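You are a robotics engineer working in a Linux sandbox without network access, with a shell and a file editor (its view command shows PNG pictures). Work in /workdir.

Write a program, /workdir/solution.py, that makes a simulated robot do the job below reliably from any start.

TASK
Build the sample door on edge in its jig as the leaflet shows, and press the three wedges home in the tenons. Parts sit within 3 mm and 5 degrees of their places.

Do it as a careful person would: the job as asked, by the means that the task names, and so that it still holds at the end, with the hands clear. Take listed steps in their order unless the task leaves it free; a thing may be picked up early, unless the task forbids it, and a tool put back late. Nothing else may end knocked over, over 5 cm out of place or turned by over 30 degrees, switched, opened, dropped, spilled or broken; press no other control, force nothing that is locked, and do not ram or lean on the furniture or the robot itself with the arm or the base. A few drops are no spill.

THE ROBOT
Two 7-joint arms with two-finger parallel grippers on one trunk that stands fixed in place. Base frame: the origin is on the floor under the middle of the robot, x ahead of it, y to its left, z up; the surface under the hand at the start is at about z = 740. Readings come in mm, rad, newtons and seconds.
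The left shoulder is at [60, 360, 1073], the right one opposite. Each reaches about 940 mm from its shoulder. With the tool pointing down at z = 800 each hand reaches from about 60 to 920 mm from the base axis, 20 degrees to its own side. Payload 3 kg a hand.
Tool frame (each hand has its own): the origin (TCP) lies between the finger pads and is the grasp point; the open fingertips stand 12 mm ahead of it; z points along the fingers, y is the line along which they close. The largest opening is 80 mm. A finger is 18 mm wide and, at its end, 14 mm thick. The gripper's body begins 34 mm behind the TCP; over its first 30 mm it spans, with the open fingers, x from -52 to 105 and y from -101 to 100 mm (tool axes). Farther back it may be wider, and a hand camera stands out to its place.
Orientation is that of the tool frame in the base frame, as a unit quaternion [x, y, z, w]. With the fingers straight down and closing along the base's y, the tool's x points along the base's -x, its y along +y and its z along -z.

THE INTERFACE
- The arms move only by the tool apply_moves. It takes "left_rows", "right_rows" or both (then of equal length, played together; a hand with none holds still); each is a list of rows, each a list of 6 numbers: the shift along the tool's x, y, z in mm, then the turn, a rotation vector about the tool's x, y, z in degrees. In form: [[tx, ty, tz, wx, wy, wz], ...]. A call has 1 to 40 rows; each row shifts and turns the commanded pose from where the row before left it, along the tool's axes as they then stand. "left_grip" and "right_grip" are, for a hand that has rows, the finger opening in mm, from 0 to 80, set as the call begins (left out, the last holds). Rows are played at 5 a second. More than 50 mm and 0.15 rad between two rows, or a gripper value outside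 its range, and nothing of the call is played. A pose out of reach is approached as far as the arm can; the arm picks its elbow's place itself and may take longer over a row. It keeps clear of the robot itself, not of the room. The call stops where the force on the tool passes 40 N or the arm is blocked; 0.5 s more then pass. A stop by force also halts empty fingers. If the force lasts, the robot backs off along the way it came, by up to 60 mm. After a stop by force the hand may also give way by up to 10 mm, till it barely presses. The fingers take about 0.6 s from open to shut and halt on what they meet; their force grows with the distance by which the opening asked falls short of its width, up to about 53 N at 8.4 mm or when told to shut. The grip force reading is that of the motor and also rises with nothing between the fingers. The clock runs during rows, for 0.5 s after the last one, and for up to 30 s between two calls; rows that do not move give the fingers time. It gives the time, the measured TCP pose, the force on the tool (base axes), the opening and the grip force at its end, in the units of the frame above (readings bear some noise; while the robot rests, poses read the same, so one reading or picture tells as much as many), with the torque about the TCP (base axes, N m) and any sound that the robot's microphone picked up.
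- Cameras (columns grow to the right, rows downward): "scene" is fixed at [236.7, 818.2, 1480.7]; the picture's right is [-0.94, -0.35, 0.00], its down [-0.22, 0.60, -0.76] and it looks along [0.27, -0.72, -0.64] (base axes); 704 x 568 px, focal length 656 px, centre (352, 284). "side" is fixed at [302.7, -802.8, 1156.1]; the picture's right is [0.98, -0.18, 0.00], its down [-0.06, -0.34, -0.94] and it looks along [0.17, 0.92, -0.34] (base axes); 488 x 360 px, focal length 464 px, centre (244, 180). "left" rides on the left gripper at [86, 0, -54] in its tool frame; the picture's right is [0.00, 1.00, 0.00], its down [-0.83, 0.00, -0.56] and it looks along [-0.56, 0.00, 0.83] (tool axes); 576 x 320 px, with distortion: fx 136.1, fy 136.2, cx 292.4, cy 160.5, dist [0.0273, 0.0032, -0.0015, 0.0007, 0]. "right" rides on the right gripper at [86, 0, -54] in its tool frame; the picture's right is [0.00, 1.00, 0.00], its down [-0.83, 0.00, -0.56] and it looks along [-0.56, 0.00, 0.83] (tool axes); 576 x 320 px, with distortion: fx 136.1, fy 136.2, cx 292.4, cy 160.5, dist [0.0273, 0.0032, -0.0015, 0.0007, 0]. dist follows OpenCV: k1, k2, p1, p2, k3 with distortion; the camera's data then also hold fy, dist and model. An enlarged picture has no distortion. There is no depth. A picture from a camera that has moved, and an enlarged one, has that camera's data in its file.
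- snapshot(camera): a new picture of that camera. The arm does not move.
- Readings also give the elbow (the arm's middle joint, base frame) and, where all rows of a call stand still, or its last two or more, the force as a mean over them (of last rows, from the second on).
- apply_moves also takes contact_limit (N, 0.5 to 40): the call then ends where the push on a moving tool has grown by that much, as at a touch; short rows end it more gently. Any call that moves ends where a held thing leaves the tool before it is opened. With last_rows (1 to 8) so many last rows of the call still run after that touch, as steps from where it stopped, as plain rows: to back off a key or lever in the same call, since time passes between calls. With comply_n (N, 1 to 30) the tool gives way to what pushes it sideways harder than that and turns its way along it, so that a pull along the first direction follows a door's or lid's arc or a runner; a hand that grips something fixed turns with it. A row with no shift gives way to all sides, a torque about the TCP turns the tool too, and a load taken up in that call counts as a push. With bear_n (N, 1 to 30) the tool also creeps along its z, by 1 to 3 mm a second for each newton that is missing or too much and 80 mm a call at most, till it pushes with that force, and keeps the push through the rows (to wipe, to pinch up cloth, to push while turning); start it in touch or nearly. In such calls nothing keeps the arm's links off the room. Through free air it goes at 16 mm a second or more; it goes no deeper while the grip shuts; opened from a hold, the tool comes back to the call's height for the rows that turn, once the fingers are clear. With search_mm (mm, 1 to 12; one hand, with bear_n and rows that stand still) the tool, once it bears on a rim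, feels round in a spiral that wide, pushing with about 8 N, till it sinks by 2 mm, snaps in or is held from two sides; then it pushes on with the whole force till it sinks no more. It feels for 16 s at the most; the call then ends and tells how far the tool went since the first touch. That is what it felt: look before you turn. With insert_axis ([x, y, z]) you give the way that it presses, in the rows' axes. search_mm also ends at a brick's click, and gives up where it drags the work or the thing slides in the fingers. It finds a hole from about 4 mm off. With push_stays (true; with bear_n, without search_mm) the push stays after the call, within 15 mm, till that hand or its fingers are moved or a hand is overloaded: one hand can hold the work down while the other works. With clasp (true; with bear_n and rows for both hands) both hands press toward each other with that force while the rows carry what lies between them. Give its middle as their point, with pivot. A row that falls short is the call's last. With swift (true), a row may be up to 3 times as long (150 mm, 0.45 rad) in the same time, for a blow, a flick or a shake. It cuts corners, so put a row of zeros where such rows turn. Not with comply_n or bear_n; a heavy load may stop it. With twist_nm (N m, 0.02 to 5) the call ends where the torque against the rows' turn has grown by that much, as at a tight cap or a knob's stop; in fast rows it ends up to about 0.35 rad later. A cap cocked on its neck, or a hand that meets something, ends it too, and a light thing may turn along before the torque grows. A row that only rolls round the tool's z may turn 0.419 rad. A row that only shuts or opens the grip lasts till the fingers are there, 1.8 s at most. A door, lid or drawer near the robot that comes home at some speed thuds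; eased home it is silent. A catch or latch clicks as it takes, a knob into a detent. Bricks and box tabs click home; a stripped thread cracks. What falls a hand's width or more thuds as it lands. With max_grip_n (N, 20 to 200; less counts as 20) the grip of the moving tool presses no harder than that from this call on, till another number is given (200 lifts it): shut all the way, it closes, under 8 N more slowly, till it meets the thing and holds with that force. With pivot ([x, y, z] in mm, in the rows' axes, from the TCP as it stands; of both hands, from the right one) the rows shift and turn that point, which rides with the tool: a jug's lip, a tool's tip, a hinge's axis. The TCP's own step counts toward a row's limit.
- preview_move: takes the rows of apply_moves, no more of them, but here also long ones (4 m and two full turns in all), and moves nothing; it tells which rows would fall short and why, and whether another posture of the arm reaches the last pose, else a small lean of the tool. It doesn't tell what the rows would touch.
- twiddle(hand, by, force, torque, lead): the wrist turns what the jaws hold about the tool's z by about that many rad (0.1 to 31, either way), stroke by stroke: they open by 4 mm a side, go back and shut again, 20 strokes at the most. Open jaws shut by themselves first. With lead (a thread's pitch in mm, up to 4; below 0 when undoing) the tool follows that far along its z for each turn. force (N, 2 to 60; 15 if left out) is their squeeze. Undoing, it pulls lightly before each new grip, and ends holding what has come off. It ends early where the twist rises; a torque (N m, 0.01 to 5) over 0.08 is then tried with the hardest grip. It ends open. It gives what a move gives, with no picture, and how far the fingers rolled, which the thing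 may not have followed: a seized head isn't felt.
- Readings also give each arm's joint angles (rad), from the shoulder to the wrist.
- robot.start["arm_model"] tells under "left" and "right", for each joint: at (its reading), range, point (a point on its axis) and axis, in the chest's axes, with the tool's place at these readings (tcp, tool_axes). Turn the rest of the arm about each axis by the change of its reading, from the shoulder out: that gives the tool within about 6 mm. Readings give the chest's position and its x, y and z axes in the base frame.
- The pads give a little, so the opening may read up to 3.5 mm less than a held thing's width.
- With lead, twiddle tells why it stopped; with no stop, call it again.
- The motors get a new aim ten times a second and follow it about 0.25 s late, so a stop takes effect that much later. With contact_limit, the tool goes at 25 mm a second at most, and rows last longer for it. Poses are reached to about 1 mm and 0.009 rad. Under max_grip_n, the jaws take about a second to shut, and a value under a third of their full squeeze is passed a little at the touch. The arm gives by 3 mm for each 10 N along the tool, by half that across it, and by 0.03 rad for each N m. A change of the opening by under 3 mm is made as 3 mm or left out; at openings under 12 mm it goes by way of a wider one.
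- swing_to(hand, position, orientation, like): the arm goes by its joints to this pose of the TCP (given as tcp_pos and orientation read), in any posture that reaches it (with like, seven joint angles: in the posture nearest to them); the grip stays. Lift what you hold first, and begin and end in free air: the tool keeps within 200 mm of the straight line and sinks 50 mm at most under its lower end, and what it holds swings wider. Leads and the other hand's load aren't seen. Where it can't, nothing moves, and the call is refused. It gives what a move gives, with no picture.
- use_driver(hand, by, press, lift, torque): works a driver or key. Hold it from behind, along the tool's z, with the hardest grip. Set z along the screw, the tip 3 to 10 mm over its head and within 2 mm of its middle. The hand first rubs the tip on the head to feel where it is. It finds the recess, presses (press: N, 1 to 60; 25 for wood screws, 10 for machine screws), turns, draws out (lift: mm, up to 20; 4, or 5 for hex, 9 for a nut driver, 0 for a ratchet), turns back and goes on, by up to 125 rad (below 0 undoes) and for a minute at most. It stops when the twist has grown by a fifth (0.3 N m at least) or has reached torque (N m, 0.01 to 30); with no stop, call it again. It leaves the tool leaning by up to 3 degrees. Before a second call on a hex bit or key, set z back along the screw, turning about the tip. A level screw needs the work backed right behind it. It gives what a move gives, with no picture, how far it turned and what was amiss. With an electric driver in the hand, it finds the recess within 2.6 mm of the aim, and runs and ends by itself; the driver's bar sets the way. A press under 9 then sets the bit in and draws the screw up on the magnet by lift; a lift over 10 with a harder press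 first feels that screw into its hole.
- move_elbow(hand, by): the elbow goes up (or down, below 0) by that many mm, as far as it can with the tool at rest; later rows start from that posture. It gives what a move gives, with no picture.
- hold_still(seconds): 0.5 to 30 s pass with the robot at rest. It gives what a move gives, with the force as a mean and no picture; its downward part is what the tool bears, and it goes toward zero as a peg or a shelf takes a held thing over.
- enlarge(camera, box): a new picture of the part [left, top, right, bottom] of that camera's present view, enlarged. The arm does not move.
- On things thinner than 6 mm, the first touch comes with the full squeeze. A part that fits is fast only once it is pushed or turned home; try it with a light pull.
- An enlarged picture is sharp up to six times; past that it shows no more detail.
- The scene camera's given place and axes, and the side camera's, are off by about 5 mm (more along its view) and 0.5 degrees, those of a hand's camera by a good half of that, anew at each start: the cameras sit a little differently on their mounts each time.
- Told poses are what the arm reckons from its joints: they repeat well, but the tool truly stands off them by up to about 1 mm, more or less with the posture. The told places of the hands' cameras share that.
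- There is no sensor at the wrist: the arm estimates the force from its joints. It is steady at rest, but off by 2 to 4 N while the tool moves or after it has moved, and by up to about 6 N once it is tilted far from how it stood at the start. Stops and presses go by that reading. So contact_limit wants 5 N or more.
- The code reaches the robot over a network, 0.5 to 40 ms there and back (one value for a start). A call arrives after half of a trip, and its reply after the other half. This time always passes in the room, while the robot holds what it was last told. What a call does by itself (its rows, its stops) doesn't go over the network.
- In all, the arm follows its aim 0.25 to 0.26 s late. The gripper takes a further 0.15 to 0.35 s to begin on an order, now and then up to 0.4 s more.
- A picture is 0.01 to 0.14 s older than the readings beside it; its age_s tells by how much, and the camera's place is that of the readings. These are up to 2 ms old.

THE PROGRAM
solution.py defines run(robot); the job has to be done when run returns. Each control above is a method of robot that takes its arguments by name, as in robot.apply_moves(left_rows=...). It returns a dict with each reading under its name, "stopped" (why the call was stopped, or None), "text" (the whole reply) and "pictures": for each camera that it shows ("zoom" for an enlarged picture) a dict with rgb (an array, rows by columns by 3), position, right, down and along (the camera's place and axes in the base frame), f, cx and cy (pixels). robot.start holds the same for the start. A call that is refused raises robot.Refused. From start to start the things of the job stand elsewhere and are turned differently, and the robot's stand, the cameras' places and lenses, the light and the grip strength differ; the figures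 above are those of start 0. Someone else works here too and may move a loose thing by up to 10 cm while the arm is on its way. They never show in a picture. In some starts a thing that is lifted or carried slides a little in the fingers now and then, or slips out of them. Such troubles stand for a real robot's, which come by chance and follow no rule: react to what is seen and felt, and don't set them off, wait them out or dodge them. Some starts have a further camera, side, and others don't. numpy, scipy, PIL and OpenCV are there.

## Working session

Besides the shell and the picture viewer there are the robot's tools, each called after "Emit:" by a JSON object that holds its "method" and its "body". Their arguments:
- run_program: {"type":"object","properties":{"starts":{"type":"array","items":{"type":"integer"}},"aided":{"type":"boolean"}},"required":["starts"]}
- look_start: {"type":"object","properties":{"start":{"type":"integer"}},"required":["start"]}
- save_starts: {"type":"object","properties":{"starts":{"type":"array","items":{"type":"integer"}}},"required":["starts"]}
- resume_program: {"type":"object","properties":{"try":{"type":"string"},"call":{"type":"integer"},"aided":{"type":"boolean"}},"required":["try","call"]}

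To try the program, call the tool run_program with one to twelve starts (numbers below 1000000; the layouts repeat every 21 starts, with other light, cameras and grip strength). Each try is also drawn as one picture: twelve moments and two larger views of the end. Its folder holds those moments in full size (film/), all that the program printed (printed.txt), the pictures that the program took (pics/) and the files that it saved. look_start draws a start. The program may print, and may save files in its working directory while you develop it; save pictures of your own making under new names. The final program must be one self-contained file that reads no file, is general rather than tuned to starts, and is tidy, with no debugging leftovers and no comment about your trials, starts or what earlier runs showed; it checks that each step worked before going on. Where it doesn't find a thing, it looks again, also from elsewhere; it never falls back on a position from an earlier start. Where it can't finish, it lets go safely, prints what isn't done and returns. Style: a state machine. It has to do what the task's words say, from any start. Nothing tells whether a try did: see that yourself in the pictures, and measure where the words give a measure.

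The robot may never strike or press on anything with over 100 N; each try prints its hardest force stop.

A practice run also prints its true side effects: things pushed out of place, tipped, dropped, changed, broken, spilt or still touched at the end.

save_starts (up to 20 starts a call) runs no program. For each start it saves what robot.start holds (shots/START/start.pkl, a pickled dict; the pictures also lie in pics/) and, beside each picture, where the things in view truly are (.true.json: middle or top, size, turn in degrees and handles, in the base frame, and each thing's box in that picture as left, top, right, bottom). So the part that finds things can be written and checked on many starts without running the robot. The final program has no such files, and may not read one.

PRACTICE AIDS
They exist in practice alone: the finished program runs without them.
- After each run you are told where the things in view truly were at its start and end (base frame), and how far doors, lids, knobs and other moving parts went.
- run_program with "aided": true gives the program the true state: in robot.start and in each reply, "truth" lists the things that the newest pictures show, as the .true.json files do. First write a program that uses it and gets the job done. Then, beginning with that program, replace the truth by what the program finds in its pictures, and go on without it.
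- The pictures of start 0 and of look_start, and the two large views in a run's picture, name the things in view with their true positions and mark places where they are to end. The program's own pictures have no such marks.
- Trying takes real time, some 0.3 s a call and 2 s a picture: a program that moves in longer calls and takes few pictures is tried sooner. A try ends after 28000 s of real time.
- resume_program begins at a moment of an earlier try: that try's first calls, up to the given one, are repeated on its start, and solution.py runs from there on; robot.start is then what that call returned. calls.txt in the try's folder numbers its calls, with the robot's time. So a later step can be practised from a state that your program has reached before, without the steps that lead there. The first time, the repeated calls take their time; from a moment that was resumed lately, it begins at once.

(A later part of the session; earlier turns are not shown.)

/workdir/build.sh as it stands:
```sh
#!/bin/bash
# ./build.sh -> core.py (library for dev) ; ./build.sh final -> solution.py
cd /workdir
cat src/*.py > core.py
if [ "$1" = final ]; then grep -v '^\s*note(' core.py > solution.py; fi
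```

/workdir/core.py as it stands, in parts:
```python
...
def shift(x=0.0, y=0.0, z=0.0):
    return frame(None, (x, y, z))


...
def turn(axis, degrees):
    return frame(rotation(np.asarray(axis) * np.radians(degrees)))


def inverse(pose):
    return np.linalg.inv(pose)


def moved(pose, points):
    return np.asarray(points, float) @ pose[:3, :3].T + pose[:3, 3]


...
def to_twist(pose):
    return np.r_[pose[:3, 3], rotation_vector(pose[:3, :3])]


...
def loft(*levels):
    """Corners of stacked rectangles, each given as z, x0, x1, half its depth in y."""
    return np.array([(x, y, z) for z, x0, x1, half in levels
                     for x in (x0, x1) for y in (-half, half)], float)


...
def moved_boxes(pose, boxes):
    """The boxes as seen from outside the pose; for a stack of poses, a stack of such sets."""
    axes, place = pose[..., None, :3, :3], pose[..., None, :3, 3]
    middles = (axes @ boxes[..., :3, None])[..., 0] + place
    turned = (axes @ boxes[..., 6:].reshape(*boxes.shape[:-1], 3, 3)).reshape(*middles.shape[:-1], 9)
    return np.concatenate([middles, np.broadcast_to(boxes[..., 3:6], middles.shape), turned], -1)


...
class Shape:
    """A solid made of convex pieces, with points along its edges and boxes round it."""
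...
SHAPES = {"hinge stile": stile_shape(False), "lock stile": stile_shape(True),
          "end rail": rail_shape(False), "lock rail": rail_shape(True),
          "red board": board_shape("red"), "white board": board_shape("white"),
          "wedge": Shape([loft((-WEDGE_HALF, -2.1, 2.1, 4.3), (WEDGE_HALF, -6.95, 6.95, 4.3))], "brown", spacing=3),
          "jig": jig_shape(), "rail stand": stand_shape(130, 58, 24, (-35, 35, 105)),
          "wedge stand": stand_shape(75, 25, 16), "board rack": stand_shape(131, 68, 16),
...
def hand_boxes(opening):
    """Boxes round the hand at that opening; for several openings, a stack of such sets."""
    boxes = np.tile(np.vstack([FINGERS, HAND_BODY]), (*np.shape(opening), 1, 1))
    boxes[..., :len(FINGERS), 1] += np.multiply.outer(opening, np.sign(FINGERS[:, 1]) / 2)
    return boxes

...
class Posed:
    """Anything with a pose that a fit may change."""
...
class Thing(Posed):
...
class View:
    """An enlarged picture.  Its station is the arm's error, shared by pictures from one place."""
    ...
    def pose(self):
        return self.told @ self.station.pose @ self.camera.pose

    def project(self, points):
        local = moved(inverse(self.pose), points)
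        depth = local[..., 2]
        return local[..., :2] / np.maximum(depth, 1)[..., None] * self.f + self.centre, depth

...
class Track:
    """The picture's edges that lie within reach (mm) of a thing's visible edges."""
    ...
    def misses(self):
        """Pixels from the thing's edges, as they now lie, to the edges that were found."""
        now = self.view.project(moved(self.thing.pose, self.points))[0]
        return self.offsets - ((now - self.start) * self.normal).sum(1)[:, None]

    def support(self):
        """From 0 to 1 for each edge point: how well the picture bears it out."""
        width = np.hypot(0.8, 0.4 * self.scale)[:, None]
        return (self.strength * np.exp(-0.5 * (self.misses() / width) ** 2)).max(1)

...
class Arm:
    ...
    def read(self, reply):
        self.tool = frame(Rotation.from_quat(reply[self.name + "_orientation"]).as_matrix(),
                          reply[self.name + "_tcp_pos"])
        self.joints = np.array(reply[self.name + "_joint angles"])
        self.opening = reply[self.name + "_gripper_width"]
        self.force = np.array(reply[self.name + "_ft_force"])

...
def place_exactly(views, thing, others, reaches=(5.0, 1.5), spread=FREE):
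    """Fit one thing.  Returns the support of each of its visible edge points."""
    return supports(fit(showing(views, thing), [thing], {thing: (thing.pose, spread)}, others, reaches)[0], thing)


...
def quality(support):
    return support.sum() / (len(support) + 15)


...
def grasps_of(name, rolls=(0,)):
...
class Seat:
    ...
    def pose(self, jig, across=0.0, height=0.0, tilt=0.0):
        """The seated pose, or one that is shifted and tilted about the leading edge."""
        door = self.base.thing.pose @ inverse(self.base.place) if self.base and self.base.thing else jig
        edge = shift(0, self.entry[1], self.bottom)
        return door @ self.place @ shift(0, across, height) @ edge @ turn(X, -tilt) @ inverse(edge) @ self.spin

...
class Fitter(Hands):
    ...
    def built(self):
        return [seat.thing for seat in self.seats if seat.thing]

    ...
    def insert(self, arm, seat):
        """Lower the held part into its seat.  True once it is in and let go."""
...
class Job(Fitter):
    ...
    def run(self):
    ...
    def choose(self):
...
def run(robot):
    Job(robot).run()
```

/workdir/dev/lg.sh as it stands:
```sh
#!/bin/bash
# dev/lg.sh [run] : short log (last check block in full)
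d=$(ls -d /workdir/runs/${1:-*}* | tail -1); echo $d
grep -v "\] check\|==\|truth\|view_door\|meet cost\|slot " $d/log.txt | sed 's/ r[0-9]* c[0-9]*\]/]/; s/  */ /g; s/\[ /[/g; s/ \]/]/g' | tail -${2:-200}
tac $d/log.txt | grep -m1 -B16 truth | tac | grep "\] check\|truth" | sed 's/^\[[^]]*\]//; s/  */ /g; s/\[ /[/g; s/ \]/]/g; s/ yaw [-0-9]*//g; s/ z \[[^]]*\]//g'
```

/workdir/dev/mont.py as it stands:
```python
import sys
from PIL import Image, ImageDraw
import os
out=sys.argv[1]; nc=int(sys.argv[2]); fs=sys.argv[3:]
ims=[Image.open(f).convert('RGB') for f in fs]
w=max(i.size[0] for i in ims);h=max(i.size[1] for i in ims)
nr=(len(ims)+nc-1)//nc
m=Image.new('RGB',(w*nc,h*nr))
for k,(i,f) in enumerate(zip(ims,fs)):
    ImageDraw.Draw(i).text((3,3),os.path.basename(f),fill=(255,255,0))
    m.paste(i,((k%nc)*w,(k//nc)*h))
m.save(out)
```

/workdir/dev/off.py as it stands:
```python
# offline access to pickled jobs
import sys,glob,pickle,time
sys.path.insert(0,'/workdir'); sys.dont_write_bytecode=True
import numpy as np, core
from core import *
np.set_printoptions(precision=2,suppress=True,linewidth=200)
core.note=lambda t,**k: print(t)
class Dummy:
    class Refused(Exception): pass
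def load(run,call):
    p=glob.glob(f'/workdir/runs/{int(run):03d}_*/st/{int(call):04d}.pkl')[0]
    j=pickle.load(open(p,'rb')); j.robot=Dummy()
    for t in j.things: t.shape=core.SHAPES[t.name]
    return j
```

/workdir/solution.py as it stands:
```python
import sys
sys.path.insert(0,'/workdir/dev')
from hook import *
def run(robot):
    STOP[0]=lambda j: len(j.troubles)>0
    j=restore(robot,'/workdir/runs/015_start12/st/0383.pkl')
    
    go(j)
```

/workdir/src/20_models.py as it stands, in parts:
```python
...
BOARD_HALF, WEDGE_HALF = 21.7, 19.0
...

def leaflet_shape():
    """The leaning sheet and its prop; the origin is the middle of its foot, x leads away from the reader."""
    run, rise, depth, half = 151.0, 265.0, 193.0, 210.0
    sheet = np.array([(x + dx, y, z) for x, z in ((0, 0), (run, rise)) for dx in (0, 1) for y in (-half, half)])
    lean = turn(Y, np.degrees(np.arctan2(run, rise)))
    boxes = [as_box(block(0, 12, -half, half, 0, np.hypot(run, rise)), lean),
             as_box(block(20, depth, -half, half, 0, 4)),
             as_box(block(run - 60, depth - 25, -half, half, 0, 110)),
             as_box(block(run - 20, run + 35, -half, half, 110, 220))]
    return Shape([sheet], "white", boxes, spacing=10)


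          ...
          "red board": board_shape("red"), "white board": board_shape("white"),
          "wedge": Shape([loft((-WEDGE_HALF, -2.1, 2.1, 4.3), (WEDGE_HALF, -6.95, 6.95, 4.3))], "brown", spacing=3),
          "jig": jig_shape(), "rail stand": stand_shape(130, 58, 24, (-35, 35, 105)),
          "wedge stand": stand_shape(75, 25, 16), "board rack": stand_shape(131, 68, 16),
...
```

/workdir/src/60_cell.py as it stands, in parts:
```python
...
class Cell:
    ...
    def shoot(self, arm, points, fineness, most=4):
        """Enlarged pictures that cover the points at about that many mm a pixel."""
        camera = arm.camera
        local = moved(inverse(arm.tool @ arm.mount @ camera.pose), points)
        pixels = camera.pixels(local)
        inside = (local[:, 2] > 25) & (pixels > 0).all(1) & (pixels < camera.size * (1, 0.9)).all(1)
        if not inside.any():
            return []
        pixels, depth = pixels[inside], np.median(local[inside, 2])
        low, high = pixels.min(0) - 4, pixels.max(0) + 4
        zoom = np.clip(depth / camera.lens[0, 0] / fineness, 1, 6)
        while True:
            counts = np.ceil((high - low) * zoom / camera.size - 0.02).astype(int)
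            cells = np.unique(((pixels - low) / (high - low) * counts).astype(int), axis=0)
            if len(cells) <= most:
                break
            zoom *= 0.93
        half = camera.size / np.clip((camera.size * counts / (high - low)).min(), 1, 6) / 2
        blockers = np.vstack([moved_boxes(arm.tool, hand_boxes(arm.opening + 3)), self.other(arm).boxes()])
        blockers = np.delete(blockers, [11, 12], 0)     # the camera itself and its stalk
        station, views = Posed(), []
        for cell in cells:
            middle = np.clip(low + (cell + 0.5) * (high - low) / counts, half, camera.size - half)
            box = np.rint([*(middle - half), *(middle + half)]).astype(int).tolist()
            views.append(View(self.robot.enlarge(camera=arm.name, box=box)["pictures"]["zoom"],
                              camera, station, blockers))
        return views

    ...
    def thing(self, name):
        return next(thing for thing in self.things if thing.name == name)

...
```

```bash
cd /workdir && dev/lg.sh
```

```text
/workdir/runs/017_start12
[383 0s] step wedge hindering []
[383 0s] fetch wedge at [663.65 425. 762.06] left cost 0.4 grasp [0. 0. 15.] z [0.01 -0. -1.] width 8.6 opening 34.6
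[388 649s] confirm wedge q 0.58 moved [0.8 0.1] #ov/001
[394 655s] grip wedge q 0.54 after (0, 0, 0) opening 7.8 change [-2.77 -0.45 0.01 -0.34 2.03 0.01] #ov/002
[394 655s] deliver wedge left options [0.3 inf 4.4]
[399 662s] grip wedge q 0.60 after (0, 0, 0) opening 7.8 change [-0.05 -0.09 0.06 -0.03 0.05 0.01] #ov/003
[399 662s] insert wedge 132.0 try 0 left drop 0.0 error [0.13 -1.09 -0.26 -0.24 -0.06 -0.02] #ov/004
[400 666s] entered None at [-0.34 0.08 10.61 -0.06 0.11 -0.22] force [1. 1.2 0.1]
[401 668s] lowered None at [-0.66 -0.53 0.21 -0.46 0.19 0.11] force [-0.1 1.1 11.]
[402 670s] > apply_moves heard: snap
[402 670s] pressed at [-0.72 -2.85 -0.7 -0.94 0.03 0.11] force [-1.5 2. 29.7]
[409 677s] step wedge hindering []
[409 677s] fetch wedge at [615.62 425.02 761.82] left cost 0.4 grasp [0. 0. 15.] z [0. 0. -1.] width 8.6 opening 34.6
[412 686s] confirm wedge q 0.63 moved [1.2 0.2] #ov/006
[418 692s] grip wedge q 0.57 after (0, 0, 0) opening 7.8 change [-2.8 -0.7 0.35 0.2 2.21 -0.05] #ov/007
[418 692s] deliver wedge left options [0.3 inf 4.7]
[424 701s] grip wedge q 0.59 after (0, 0, 0) opening 7.8 change [0.08 0.27 0.2 0. 0.06 0.02] #ov/008
[424 701s] insert wedge 0.0 try 0 left drop 0.0 error [0.62 -0.56 -0.39 -0.16 -0.03 -0.08] #ov/009
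[425 705s] entered None at [-0.16 0.07 10.84 0.07 0.09 -0.27] force [0.6 -0.2 0.]
[426 707s] lowered None at [-1.13 -0.55 0.45 -0.32 0.33 0.22] force [0.8 0.4 11.]
[427 709s] > apply_moves heard: snap
[427 709s] pressed at [-1.61 -1.96 -1.16 -0.73 0.26 0.15] force [-1.4 1.4 29.2]
[434 716s] step wedge hindering []
[434 716s] fetch wedge at [567.42 424.94 761.88] left cost 0.4 grasp [0. 0. 15.] z [0.01 0. -1.] width 8.6 opening 34.6
[437 724s] confirm wedge q 0.62 moved [1. 0.2] #ov/011
[443 730s] grip wedge q 0.55 after (0, 0, 0) opening 7.8 change [-2.66 -0.39 0.3 -0.4 2.21 0.01] #ov/012
[443 730s] deliver wedge left options [0.3 inf 4.7]
[448 739s] grip wedge q 0.58 after (0, 0, 0) opening 7.8 change [0.1 0.02 0.2 -0.04 0.04 0.] #ov/013
[448 739s] insert wedge -132.0 try 0 left drop 0.0 error [0.01 -0.8 -0.4 -0.19 0.03 0.12] #ov/014
[449 743s] entered None at [0.32 -0.36 9.43 0.18 -0.34 -0.16] force [0.6 1.1 0.4]
[450 744s] lowered None at [-0.65 -0.16 -0.15 -0.54 0.22 0.18] force [-1.6 0.6 8.7]
[451 747s] > apply_moves heard: snap
[451 747s] pressed at [-0.99 -1.49 -1.14 -1.03 0.38 0.19] force [-1.7 2.1 30.1]
 truth: hinge stile [656, 20, 766] tilt 0; lock stile [657, 20, 922] tilt 0; end rail [656, 152, 853] tilt 0; lock rail [656, 20, 853] tilt 0; end rail [656, -112, 853] tilt 0; red door board [657, 87, 887] tilt 0; red door board [656, 86, 800] tilt 0; white door board [656, 87, 843] tilt 0; white door board [656, -46, 843] tilt 0; red door board [656, -45, 887] tilt 0; red door board [656, -46, 800] tilt 0; tenon wedge [656, -112, 943] tilt 0; tenon wedge [656, 20, 943] tilt 0; tenon wedge [656, 152, 943] tilt 0
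 check hinge stile 0.0 q 0.53 n 107 colour 1.00 81 off [0.31 0.07 0.5 0.06 -0.07 0.11]
 check end rail -132.0 q 0.59 n 76 colour 1.00 67 off [-0.5 0.45 0.77 -0.03 -0.02 -0.17]
 check lock rail 0.0 q 0.67 n 97 colour 1.00 76 off [-0.25 0.58 0.65 0.25 0.01 0.03]
 check end rail 132.0 q 0.59 n 138 colour 1.00 72 off [-0.14 -0.37 0.23 0.1 -0.19 0.14]
 check red board 66.0 q 0.44 n 49 colour 0.92 50 off [-0. 0.02 -0.12 -0. 0.03 0.04]
 check red board -66.0 q 0.46 n 33 colour 0.86 36 off [0. -0.01 0.03 0. 0.04 0.05]
 check white board 66.0 q 0.43 n 71 colour 1.00 50 off [0. 0.23 0.3 0.29 0.03 0.03]
 check white board -66.0 q 0.37 n 54 colour 0.92 38 off [0. 0.08 0.23 0.13 0.02 0.01]
 check red board 66.0 q 0.69 n 42 colour 1.00 45 off [0. -0.03 0.11 -0.05 0.04 0.03]
 check red board -66.0 q 0.67 n 37 colour 1.00 33 off [0. -0.05 0.21 -0.04 0.02 0.02]
 check lock stile 0.0 q 0.76 n 172 colour 0.92 108 off [-0.05 0.43 0.5 -0.17 0.08 0.01]
 check wedge 0.0 q 0.52 n 35 colour 1.00 8 off [-0.23 0.02 0.04 -0.06 -0.02 -0.01]
 check wedge 132.0 q 0.52 n 50 colour 1.00 8 off [0.52 0.36 0.02 -0. 0.01 -0.]
 check wedge -132.0 q 0.00 n 0 colour 0.00 0 off [0. 0. 0. -0. -0. -0.]
```

```bash
cd /workdir && python dev/mont.py /tmp/a.png 2 runs/017_start12/ov/00[2].jpg runs/015_start12/ov/003.jpg; python dev/mont.py /tmp/b.png 1 /tmp/a.png runs/017_start12/ov/015.jpg; python -c "
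import cv2;print(cv2.imread('/tmp/b.png').shape)"
```

```text
(1280, 2304, 3)
```

View /tmp/b.png

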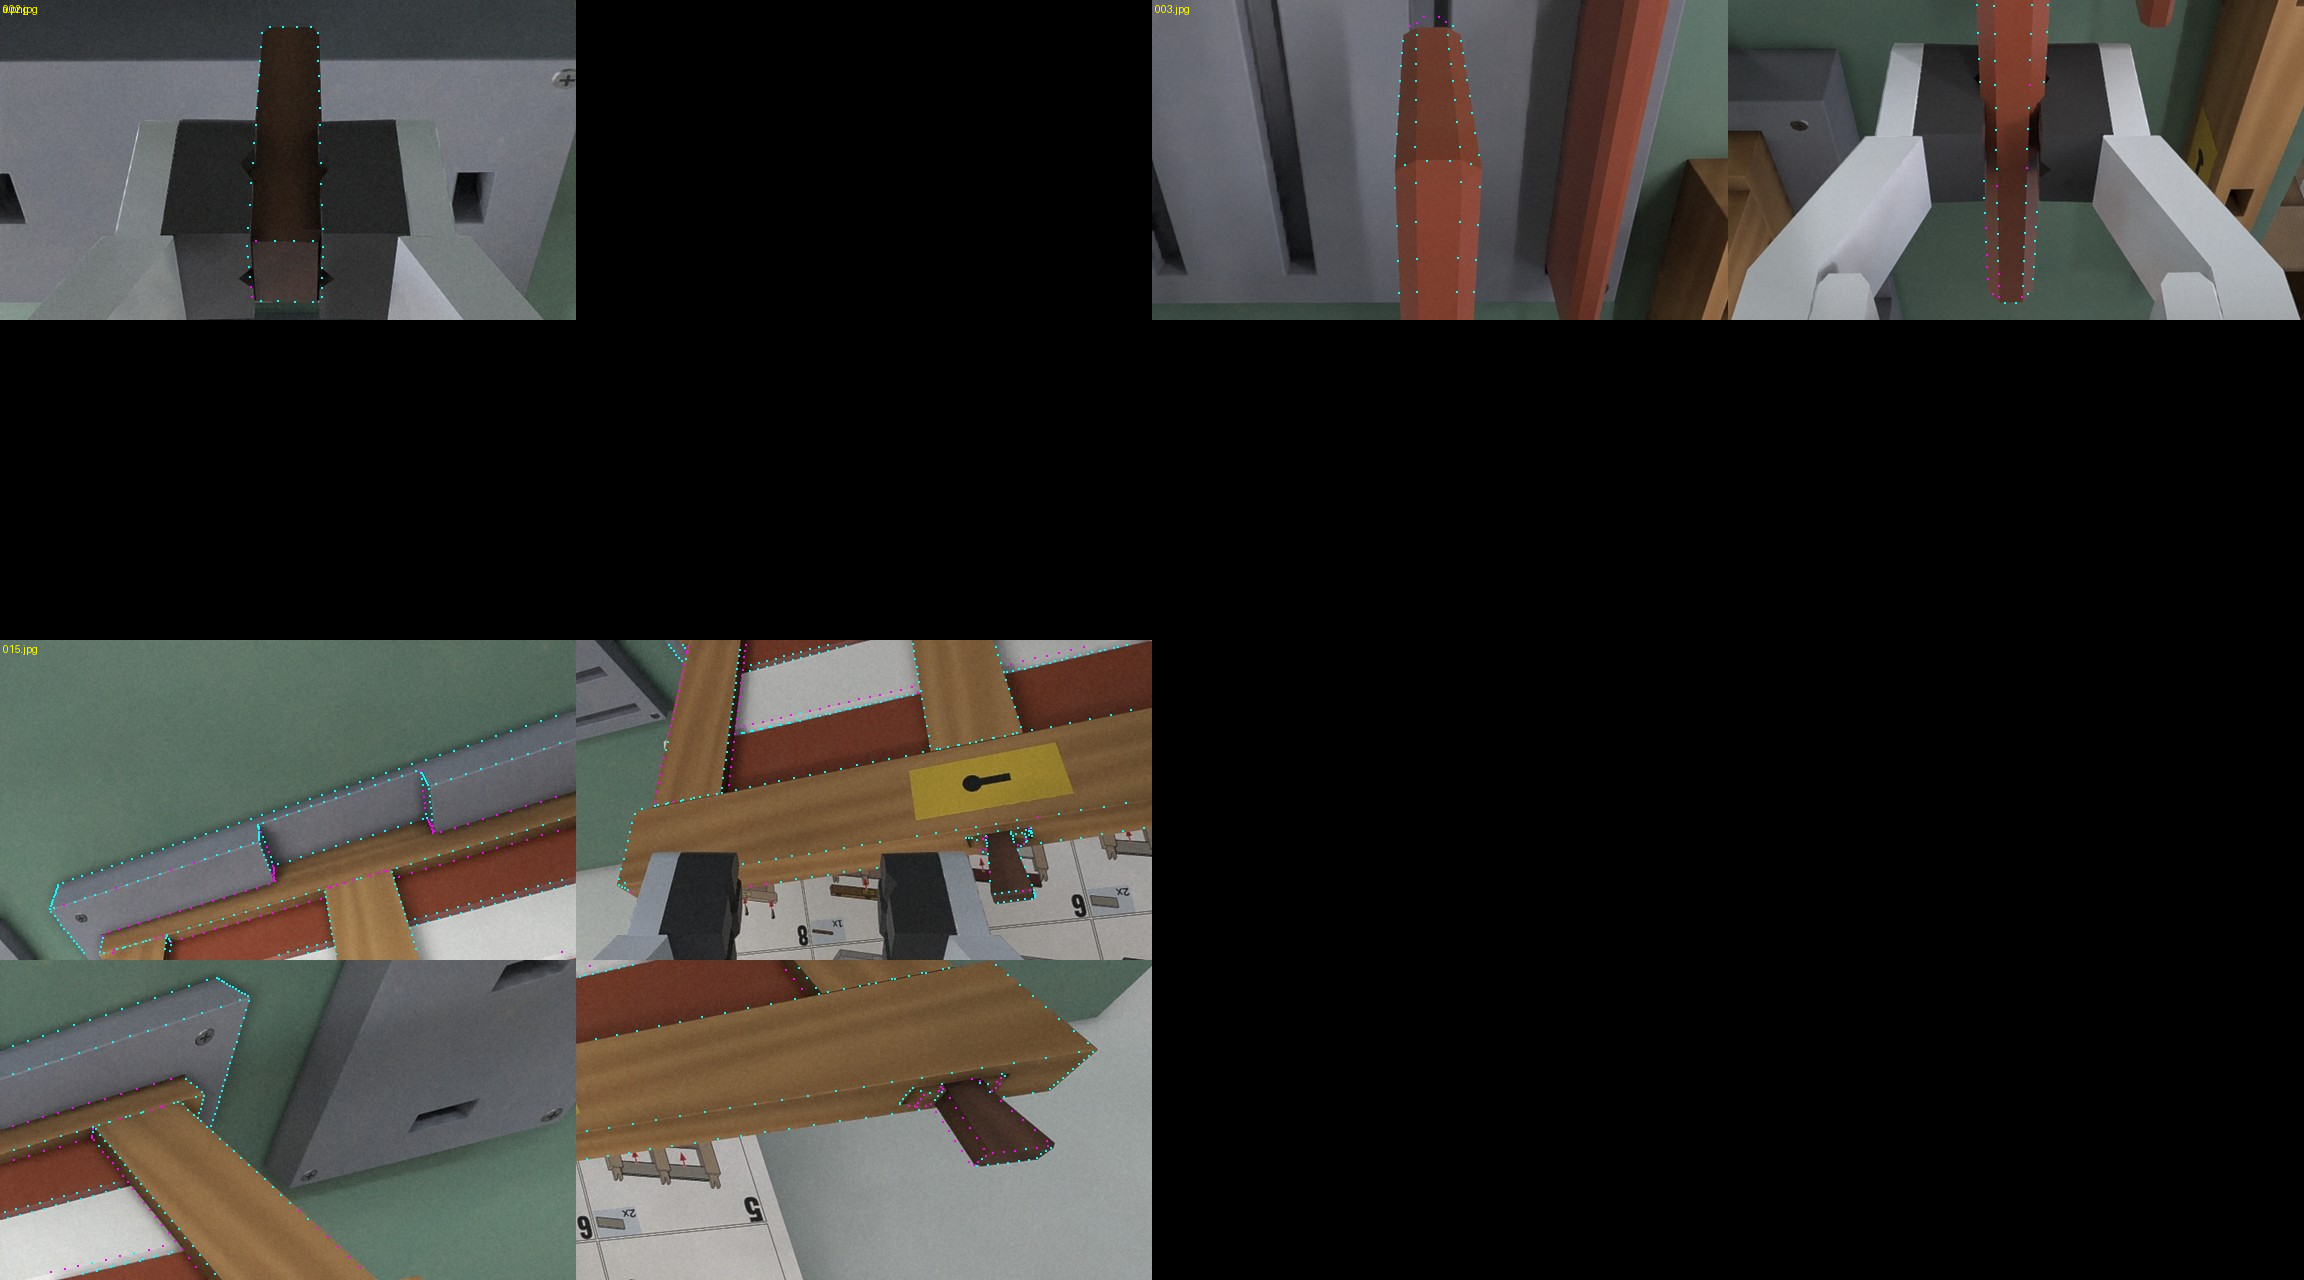

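```bash
cd /workdir && ls runs/017_start12/pics | head -12; ls runs/016_start12/pics; ls runs/017_start12/st; cat runs/017_start12/pics/$(ls runs/017_start12/pics | grep json | head -1)
```

```text
437_zoom.json
437_zoom.png
442_zoom.json
442_zoom.png
448_zoom.json
448_zoom.png
452_zoom.json
452_zoom.png
453_zoom.json
453_zoom.png
461_zoom.json
461_zoom.png
436_zoom.json
436_zoom.png
441_zoom.json
441_zoom.png
448_zoom.json
448_zoom.png
454_zoom.json
454_zoom.png
0383.pkl
0383fetch.pkl
0394.pkl
0394fit_in.pkl
0404.pkl
0409.pkl
0409fetch.pkl
0418.pkl
0418fit_in.pkl
0429.pkl
0434.pkl
0434fetch.pkl
0443.pkl
0443fit_in.pkl
0453.pkl
0458.pkl
0458finish.pkl
{"position": [455.3, 19.9, 1019.3], "right": [-0.8132, 0.474, -0.3376], "down": [0.2506, 0.8088, 0.532], "along": [0.5253, 0.348, -0.7766], "f": 347.2, "cx": 424.2, "cy": 94.7, "age_s": 0.038}
```

```bash
cd /workdir && ls runs/017_start12/pics | grep png | tr '\n' ' '; cat >> dev/off.py <<'E'
import json,cv2
def pic(run,n):
    d=glob.glob(f'/workdir/runs/{int(run):03d}_*/pics/{int(n):03d}_*.json')[0]
    p=json.load(open(d)); p['rgb']=cv2.imread(d[:-4]+'png')[...,::-1].copy(); return p
def draw(views,things,out='/tmp/a.png',k=2):
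    ims=[]
    for v in views:
        im=cv2.resize(v.rgb,None,fx=k,fy=k,interpolation=cv2.INTER_CUBIC)
        for th in things:
            t=Track(v,th,things,1.0)
            if t.count:
                for p,q in zip(v.project(moved(th.pose,t.points))[0],t.support()):
                    cv2.circle(im,tuple(np.rint((p+.5)*k-.5).astype(int).tolist()),1,(0,255,255) if q>.4 else (255,0,255),-1)
        ims.append(im)
    cv2.imwrite(out,np.vstack(ims)[...,::-1])
E
cat > /tmp/t.py <<'E'
import sys; sys.path.insert(0,'/workdir/dev')
from off import *
j=load(17,394); L=j.arms[0]; th=L.held
p=pic(17,448); print(L.camera.pose)
nom=shift(0,0,15)@turn(X,180)
for thick in (4.3,4.2,4.1):
  sh=Shape([loft((-19,-2.1,2.1,thick),(19,-6.95,6.95,thick))],'brown',spacing=3)
  for op in (3,0,-3):
    v=View(p,L.camera,Posed(),np.delete(moved_boxes(L.tool,hand_boxes(L.opening+op)),[11,12],0))
    t=Thing('wedge',sh,L.tool@nom)
    s=place_exactly([v],t,[],(5,2,1),np.array([4,1,4,.02,.1,.02]))
    print(thick,op,len(s),round(quality(s),2),to_twist(inverse(L.tool)@t.pose@inverse(nom))*[1,1,1,57,57,57], moved(inverse(L.tool)@t.pose,(0,0,-19)))
t=Thing('wedge',SHAPES['wedge'],L.tool@shift(0,-.45,0)@nom)
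v=View(p,L.camera,Posed(),np.zeros((0,15)))
draw([v],[t])
E
python /tmp/t.py
```

```text
437_zoom.png 442_zoom.png 448_zoom.png 452_zoom.png 453_zoom.png 461_zoom.png 462_zoom.png 463_zoom.png 464_zoom.png 467_zoom.png 473_zoom.png 477_zoom.png 478_zoom.png 479_zoom.png 487_zoom.png 488_zoom.png 489_zoom.png 490_zoom.png 493_zoom.png 499_zoom.png 502_zoom.png 503_zoom.png 504_zoom.png 512_zoom.png 513_zoom.png 514_zoom.png 515_zoom.png [[ 1.   -0.   -0.    1.06]
 [ 0.    1.   -0.    0.51]
 [ 0.    0.    1.    1.88]
 [ 0.    0.    0.    1.  ]]
4.3 3 48 0.58 [-2.64 -0.51 -0.02 -0.54  1.77 -0.03] [-1.58 -0.19 33.96]
4.3 0 23 0.55 [-2.02 -0.21 -0.43 -0.    1.54 -0.01] [-1.1  -0.21 33.56]
4.3 -3 18 0.5 [-1.51 -0.21 -0.76 -0.    1.15 -0.01] [-0.82 -0.21 33.23]
4.2 3 48 0.6 [-2.3  -0.51 -0.22 -0.46  1.67  0.02] [-1.3  -0.23 33.76]
4.2 0 23 0.53 [-1.74 -0.18 -0.58  0.02  1.32 -0.  ] [-0.96 -0.2  33.42]
4.2 -3 18 0.48 [-1.29 -0.2  -0.89  0.01  1.01 -0.01] [-0.69 -0.21 33.1 ]
4.1 3 48 0.58 [-1.96 -0.52 -0.45 -0.36  1.46 -0.07] [-1.09 -0.3  33.54]
4.1 0 35 0.58 [-1.85 -0.62 -0.53 -0.55  1.36  0.04] [-1.04 -0.29 33.46]
4.1 -3 18 0.46 [-1.09 -0.16 -1.01  0.04  0.87 -0.  ] [-0.57 -0.18 32.99]
```

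View /tmp/a.png

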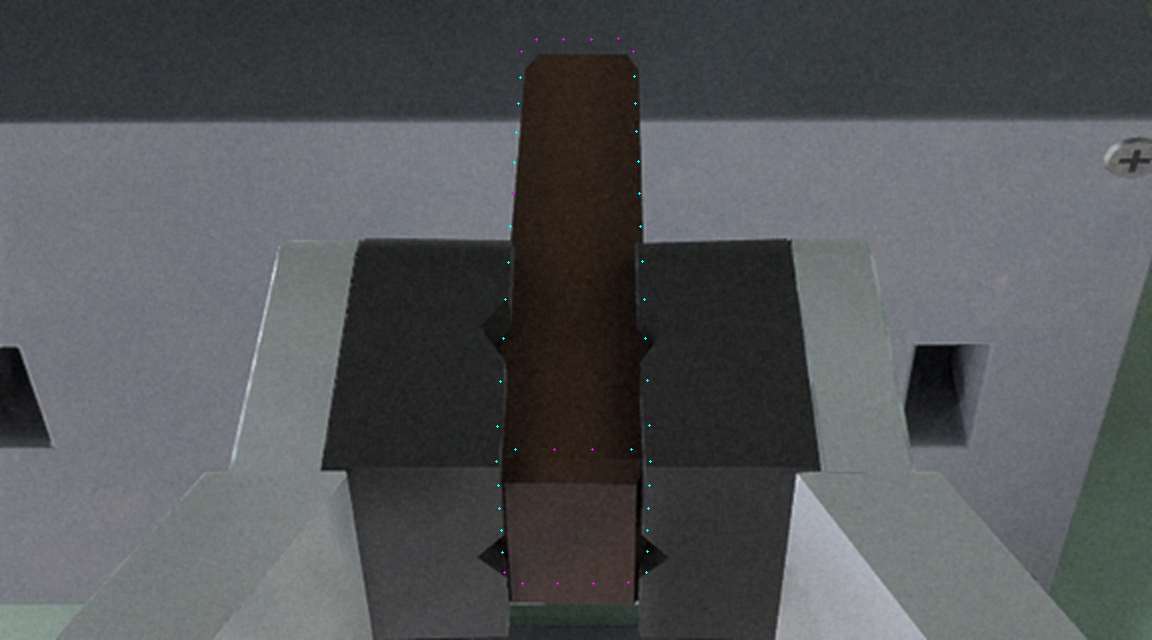

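```bash
cd /workdir && cat > /tmp/t.py <<'E'
import cv2,numpy as np
a=cv2.imread('runs/017_start12/pics/515_zoom.png')[90:230,300:520]; b=cv2.imread('runs/017_start12/pics/513_zoom.png')[150:290,330:550]
c=cv2.imread('runs/017_start12/pics/442_zoom.png')
g=lambda x:(255*(x/255)**.6).astype(np.uint8)
top=np.hstack([cv2.resize(g(x),None,fx=3,fy=3,interpolation=cv2.INTER_CUBIC) for x in (a,b)])
c=cv2.resize(g(c[60:260]),(1320,458),interpolation=cv2.INTER_CUBIC)
cv2.imwrite('/tmp/a.png',np.vstack([top,c]))
E
python /tmp/t.py
```

```text
(no output)
```

View /tmp/a.png

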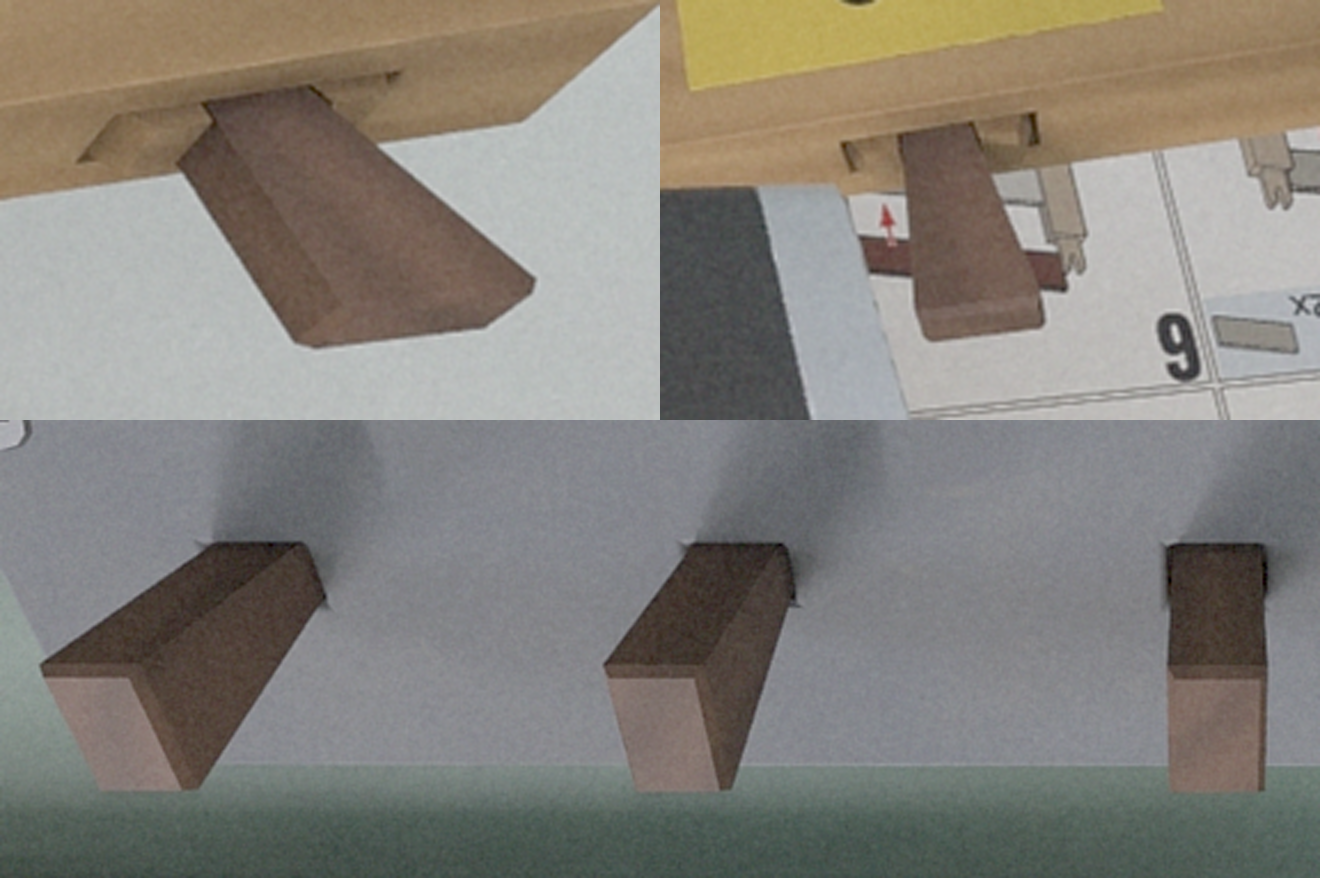

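```bash
cd /workdir && cat > /tmp/t.py <<'E'
import sys; sys.path.insert(0,'/workdir/dev')
from off import *
from scipy.optimize import minimize
j0=load(17,383); j=load(17,394); L=j.arms[0]; j2=load(17,458)
nom=shift(0,0,15)@turn(X,180)
none=np.zeros((0,15))
sets=[]
for n,c in ((448,394),(473,418),(499,443)):
    LL=load(17,c).arms[0]
    sets.append(([View(pic(17,n),L.camera,Posed(),np.delete(moved_boxes(LL.tool,hand_boxes(LL.opening+0.5)),[11,12],0))],[LL.tool@shift(0,-.3,0)@nom],[],np.array([1,1,1,.01,.01,.01])))
W=[t for t in j0.things if t.name=='wedge']
sets.append(([View(pic(17,442),L.camera,Posed(),none)],[t.pose for t in W],[j0.thing('wedge stand')],np.array([1,1,1,.02,.02,.02])))
sets.append(([View(pic(17,n),L.camera,Posed(),none) for n in (513,515)],[s.pose(j2.jig) for s in j2.seats[-3:-1]],[t for t in j2.built() if t.name!='wedge'],np.array([1,1,1,.02,.02,.02])))
def shape(p):
    a,b,c,d,e,f,g,h,i=p
    return Shape([loft((-19,-a,a,b),(-19+c,-a-i,a+i,d),(19-e,-f,f,d),(19,-f+g,f-g,d-h))],'brown',spacing=3)
def score(p,show=False):
    sh=shape(p); tot=0
    for views,poses,oth,sp in sets:
        for P in poses:
            t=Thing('wedge',sh,P); s=place_exactly(views,t,oth,(3,1.2),sp)
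            tr=[Track(v,t,oth,1.0) for v in views]
            for k in tr:
                if k.count: tot+=((k.strength*np.exp(-.5*(k.misses()/1.2)**2)).max(1)).mean()
            if show: print(len(s),round(quality(s),2),to_twist(inverse(P)@t.pose)*[1,1,1,57,57,57])
    return tot
p=np.array([2.0,3.3,1.5,4.3,2,7,.6,.5,.4]); best=score(p,True); print(best)
for step in (.4,.2,.2,.1):
    for k in range(9):
        for s in (1,-1):
            while True:
                q=p.copy(); q[k]+=s*step
                if q.min()<0.05: break
                v=score(q)
                if v>best+1e-3: p,best=q,v
                else: break
    print(p,best)
score(p,True)
E
python /tmp/t.py
```

```text
35 0.51 [-0.63  0.13  1.   -0.29 -0.07  0.01]
35 0.49 [-0.41  0.56  0.7  -0.05 -0.02  0.03]
35 0.4 [-0.68 -0.01  0.53 -0.25  0.06 -0.01]
46 0.64 [-0.84  0.33  0.65 -0.21 -0.22 -0.21]
46 0.64 [-0.94  0.11  0.73 -0.22 -0.31 -0.2 ]
38 0.5 [-0.47 -0.32  0.56 -0.15 -0.2  -0.18]
36 0.56 [ 0.2  -0.21  0.6   0.18  0.03  0.  ]
38 0.52 [ 1.14  0.39  0.55 -0.03  0.35 -0.15]
4.837400922068599
[2.4 4.1 1.5 4.3 1.6 7.  0.6 0.5 0.4] 5.318198076619359
[2.2 4.1 1.5 4.3 1.6 7.  0.6 0.5 0.4] 5.348124398183669
[2.2 4.1 1.5 4.3 1.6 7.  0.6 0.5 0.4] 5.348124398183669
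[2.3 4.4 1.6 4.3 1.6 6.7 0.6 0.5 0.4] 5.631408466074545
49 0.59 [-0.81  0.06  0.99 -0.33  0.    0.02]
49 0.63 [-0.53  0.54  0.87 -0.03 -0.03  0.03]
49 0.58 [-0.8  -0.02  1.09 -0.36 -0.04  0.01]
66 0.7 [-0.71  0.23  0.72 -0.23  0.03 -0.02]
66 0.72 [-0.85  0.06  0.8  -0.24 -0.1  -0.05]
50 0.61 [-0.52 -0.36  0.63 -0.16 -0.28 -0.21]
46 0.59 [ 0.16 -0.12  0.59  0.14  0.06 -0.08]
59 0.62 [ 1.07  0.5   0.6  -0.02  0.14 -0.  ]
```

```bash
cd /workdir && python - <<'E'
s=open('src/20_models.py').read()
s=s.replace('''          "wedge": Shape([loft((-WEDGE_HALF, -2.1, 2.1, 4.3), (WEDGE_HALF, -6.95, 6.95, 4.3))], "brown", spacing=3),
''','''          "wedge": wedge_shape(),
''')
s=s.replace('''def leaflet_shape''','''def wedge_shape():
    return Shape([loft((-WEDGE_HALF, -2.2, 2.2, 3.6), (-17.7, -2.5, 2.5, 4.3), (17.4, -6.85, 6.85, 4.3),
                       (WEDGE_HALF, -6.25, 6.25, 3.8))], "brown", spacing=3)


def leaflet_shape''')
open('src/20_models.py','w').write(s)
s=open('src/60_cell.py').read()
s=s.replace("hand_boxes(arm.opening + 3)","hand_boxes(arm.opening + 1)")
open('src/60_cell.py','w').write(s)
E
./build.sh; cat > /tmp/t.py <<'E'
import sys; sys.path.insert(0,'/workdir/dev')
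from off import *
import cProfile,pstats
j=load(13,210)
j.state='choose'
print(len(grasps_of('red board').holds))
cProfile.run('j.choose()','/tmp/p'); pstats.Stats('/tmp/p').sort_stats('cumtime').print_stats(16)
E
OMP_NUM_THREADS=1 python /tmp/t.py | cut -c1-150
```

```text
1472
step red board hindering []
Fri Jan  1 04:44:10 2027    /tmp/p

         1458865 function calls (1435185 primitive calls) in 7.976 seconds

   Ordered by: cumulative time
   List reduced from 230 to 16 due to restriction <16>

   ncalls  tottime  percall  cumtime  percall filename:lineno(function)
        1    0.000    0.000    7.976    7.976 {built-in method builtins.exec}
        1    0.000    0.000    7.975    7.975 <string>:1(<module>)
        1    0.000    0.000    7.975    7.975 /workdir/core.py:2045(choose)
     1072    0.052    0.000    5.997    0.006 /workdir/core.py:167(least_gaps)
     1297    2.935    0.002    5.864    0.005 /workdir/core.py:143(box_gaps)
34777/11101    0.012    0.000    5.852    0.001 {built-in method builtins.sorted}
        5    0.000    0.000    5.848    1.170 /workdir/core.py:2058(<genexpr>)
        4    0.001    0.000    5.848    1.462 /workdir/core.py:1423(plan_pick)
        6    0.001    0.000    4.555    0.759 /workdir/core.py:2084(onward)
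       16    0.031    0.002    4.113    0.257 /workdir/core.py:1845(seat_costs)
    14640    2.770    0.000    2.770    0.000 {method 'reduce' of 'numpy.ufunc' objects}
     3725    0.005    0.000    2.702    0.001 {method 'max' of 'numpy.ndarray' objects}
       24    0.003    0.000    2.564    0.107 /workdir/core.py:1606(beside)
        1    0.000    0.000    2.124    2.124 /workdir/core.py:2079(onward_costs)
        2    0.000    0.000    2.124    1.062 /workdir/core.py:1871(seat_grasps)
```

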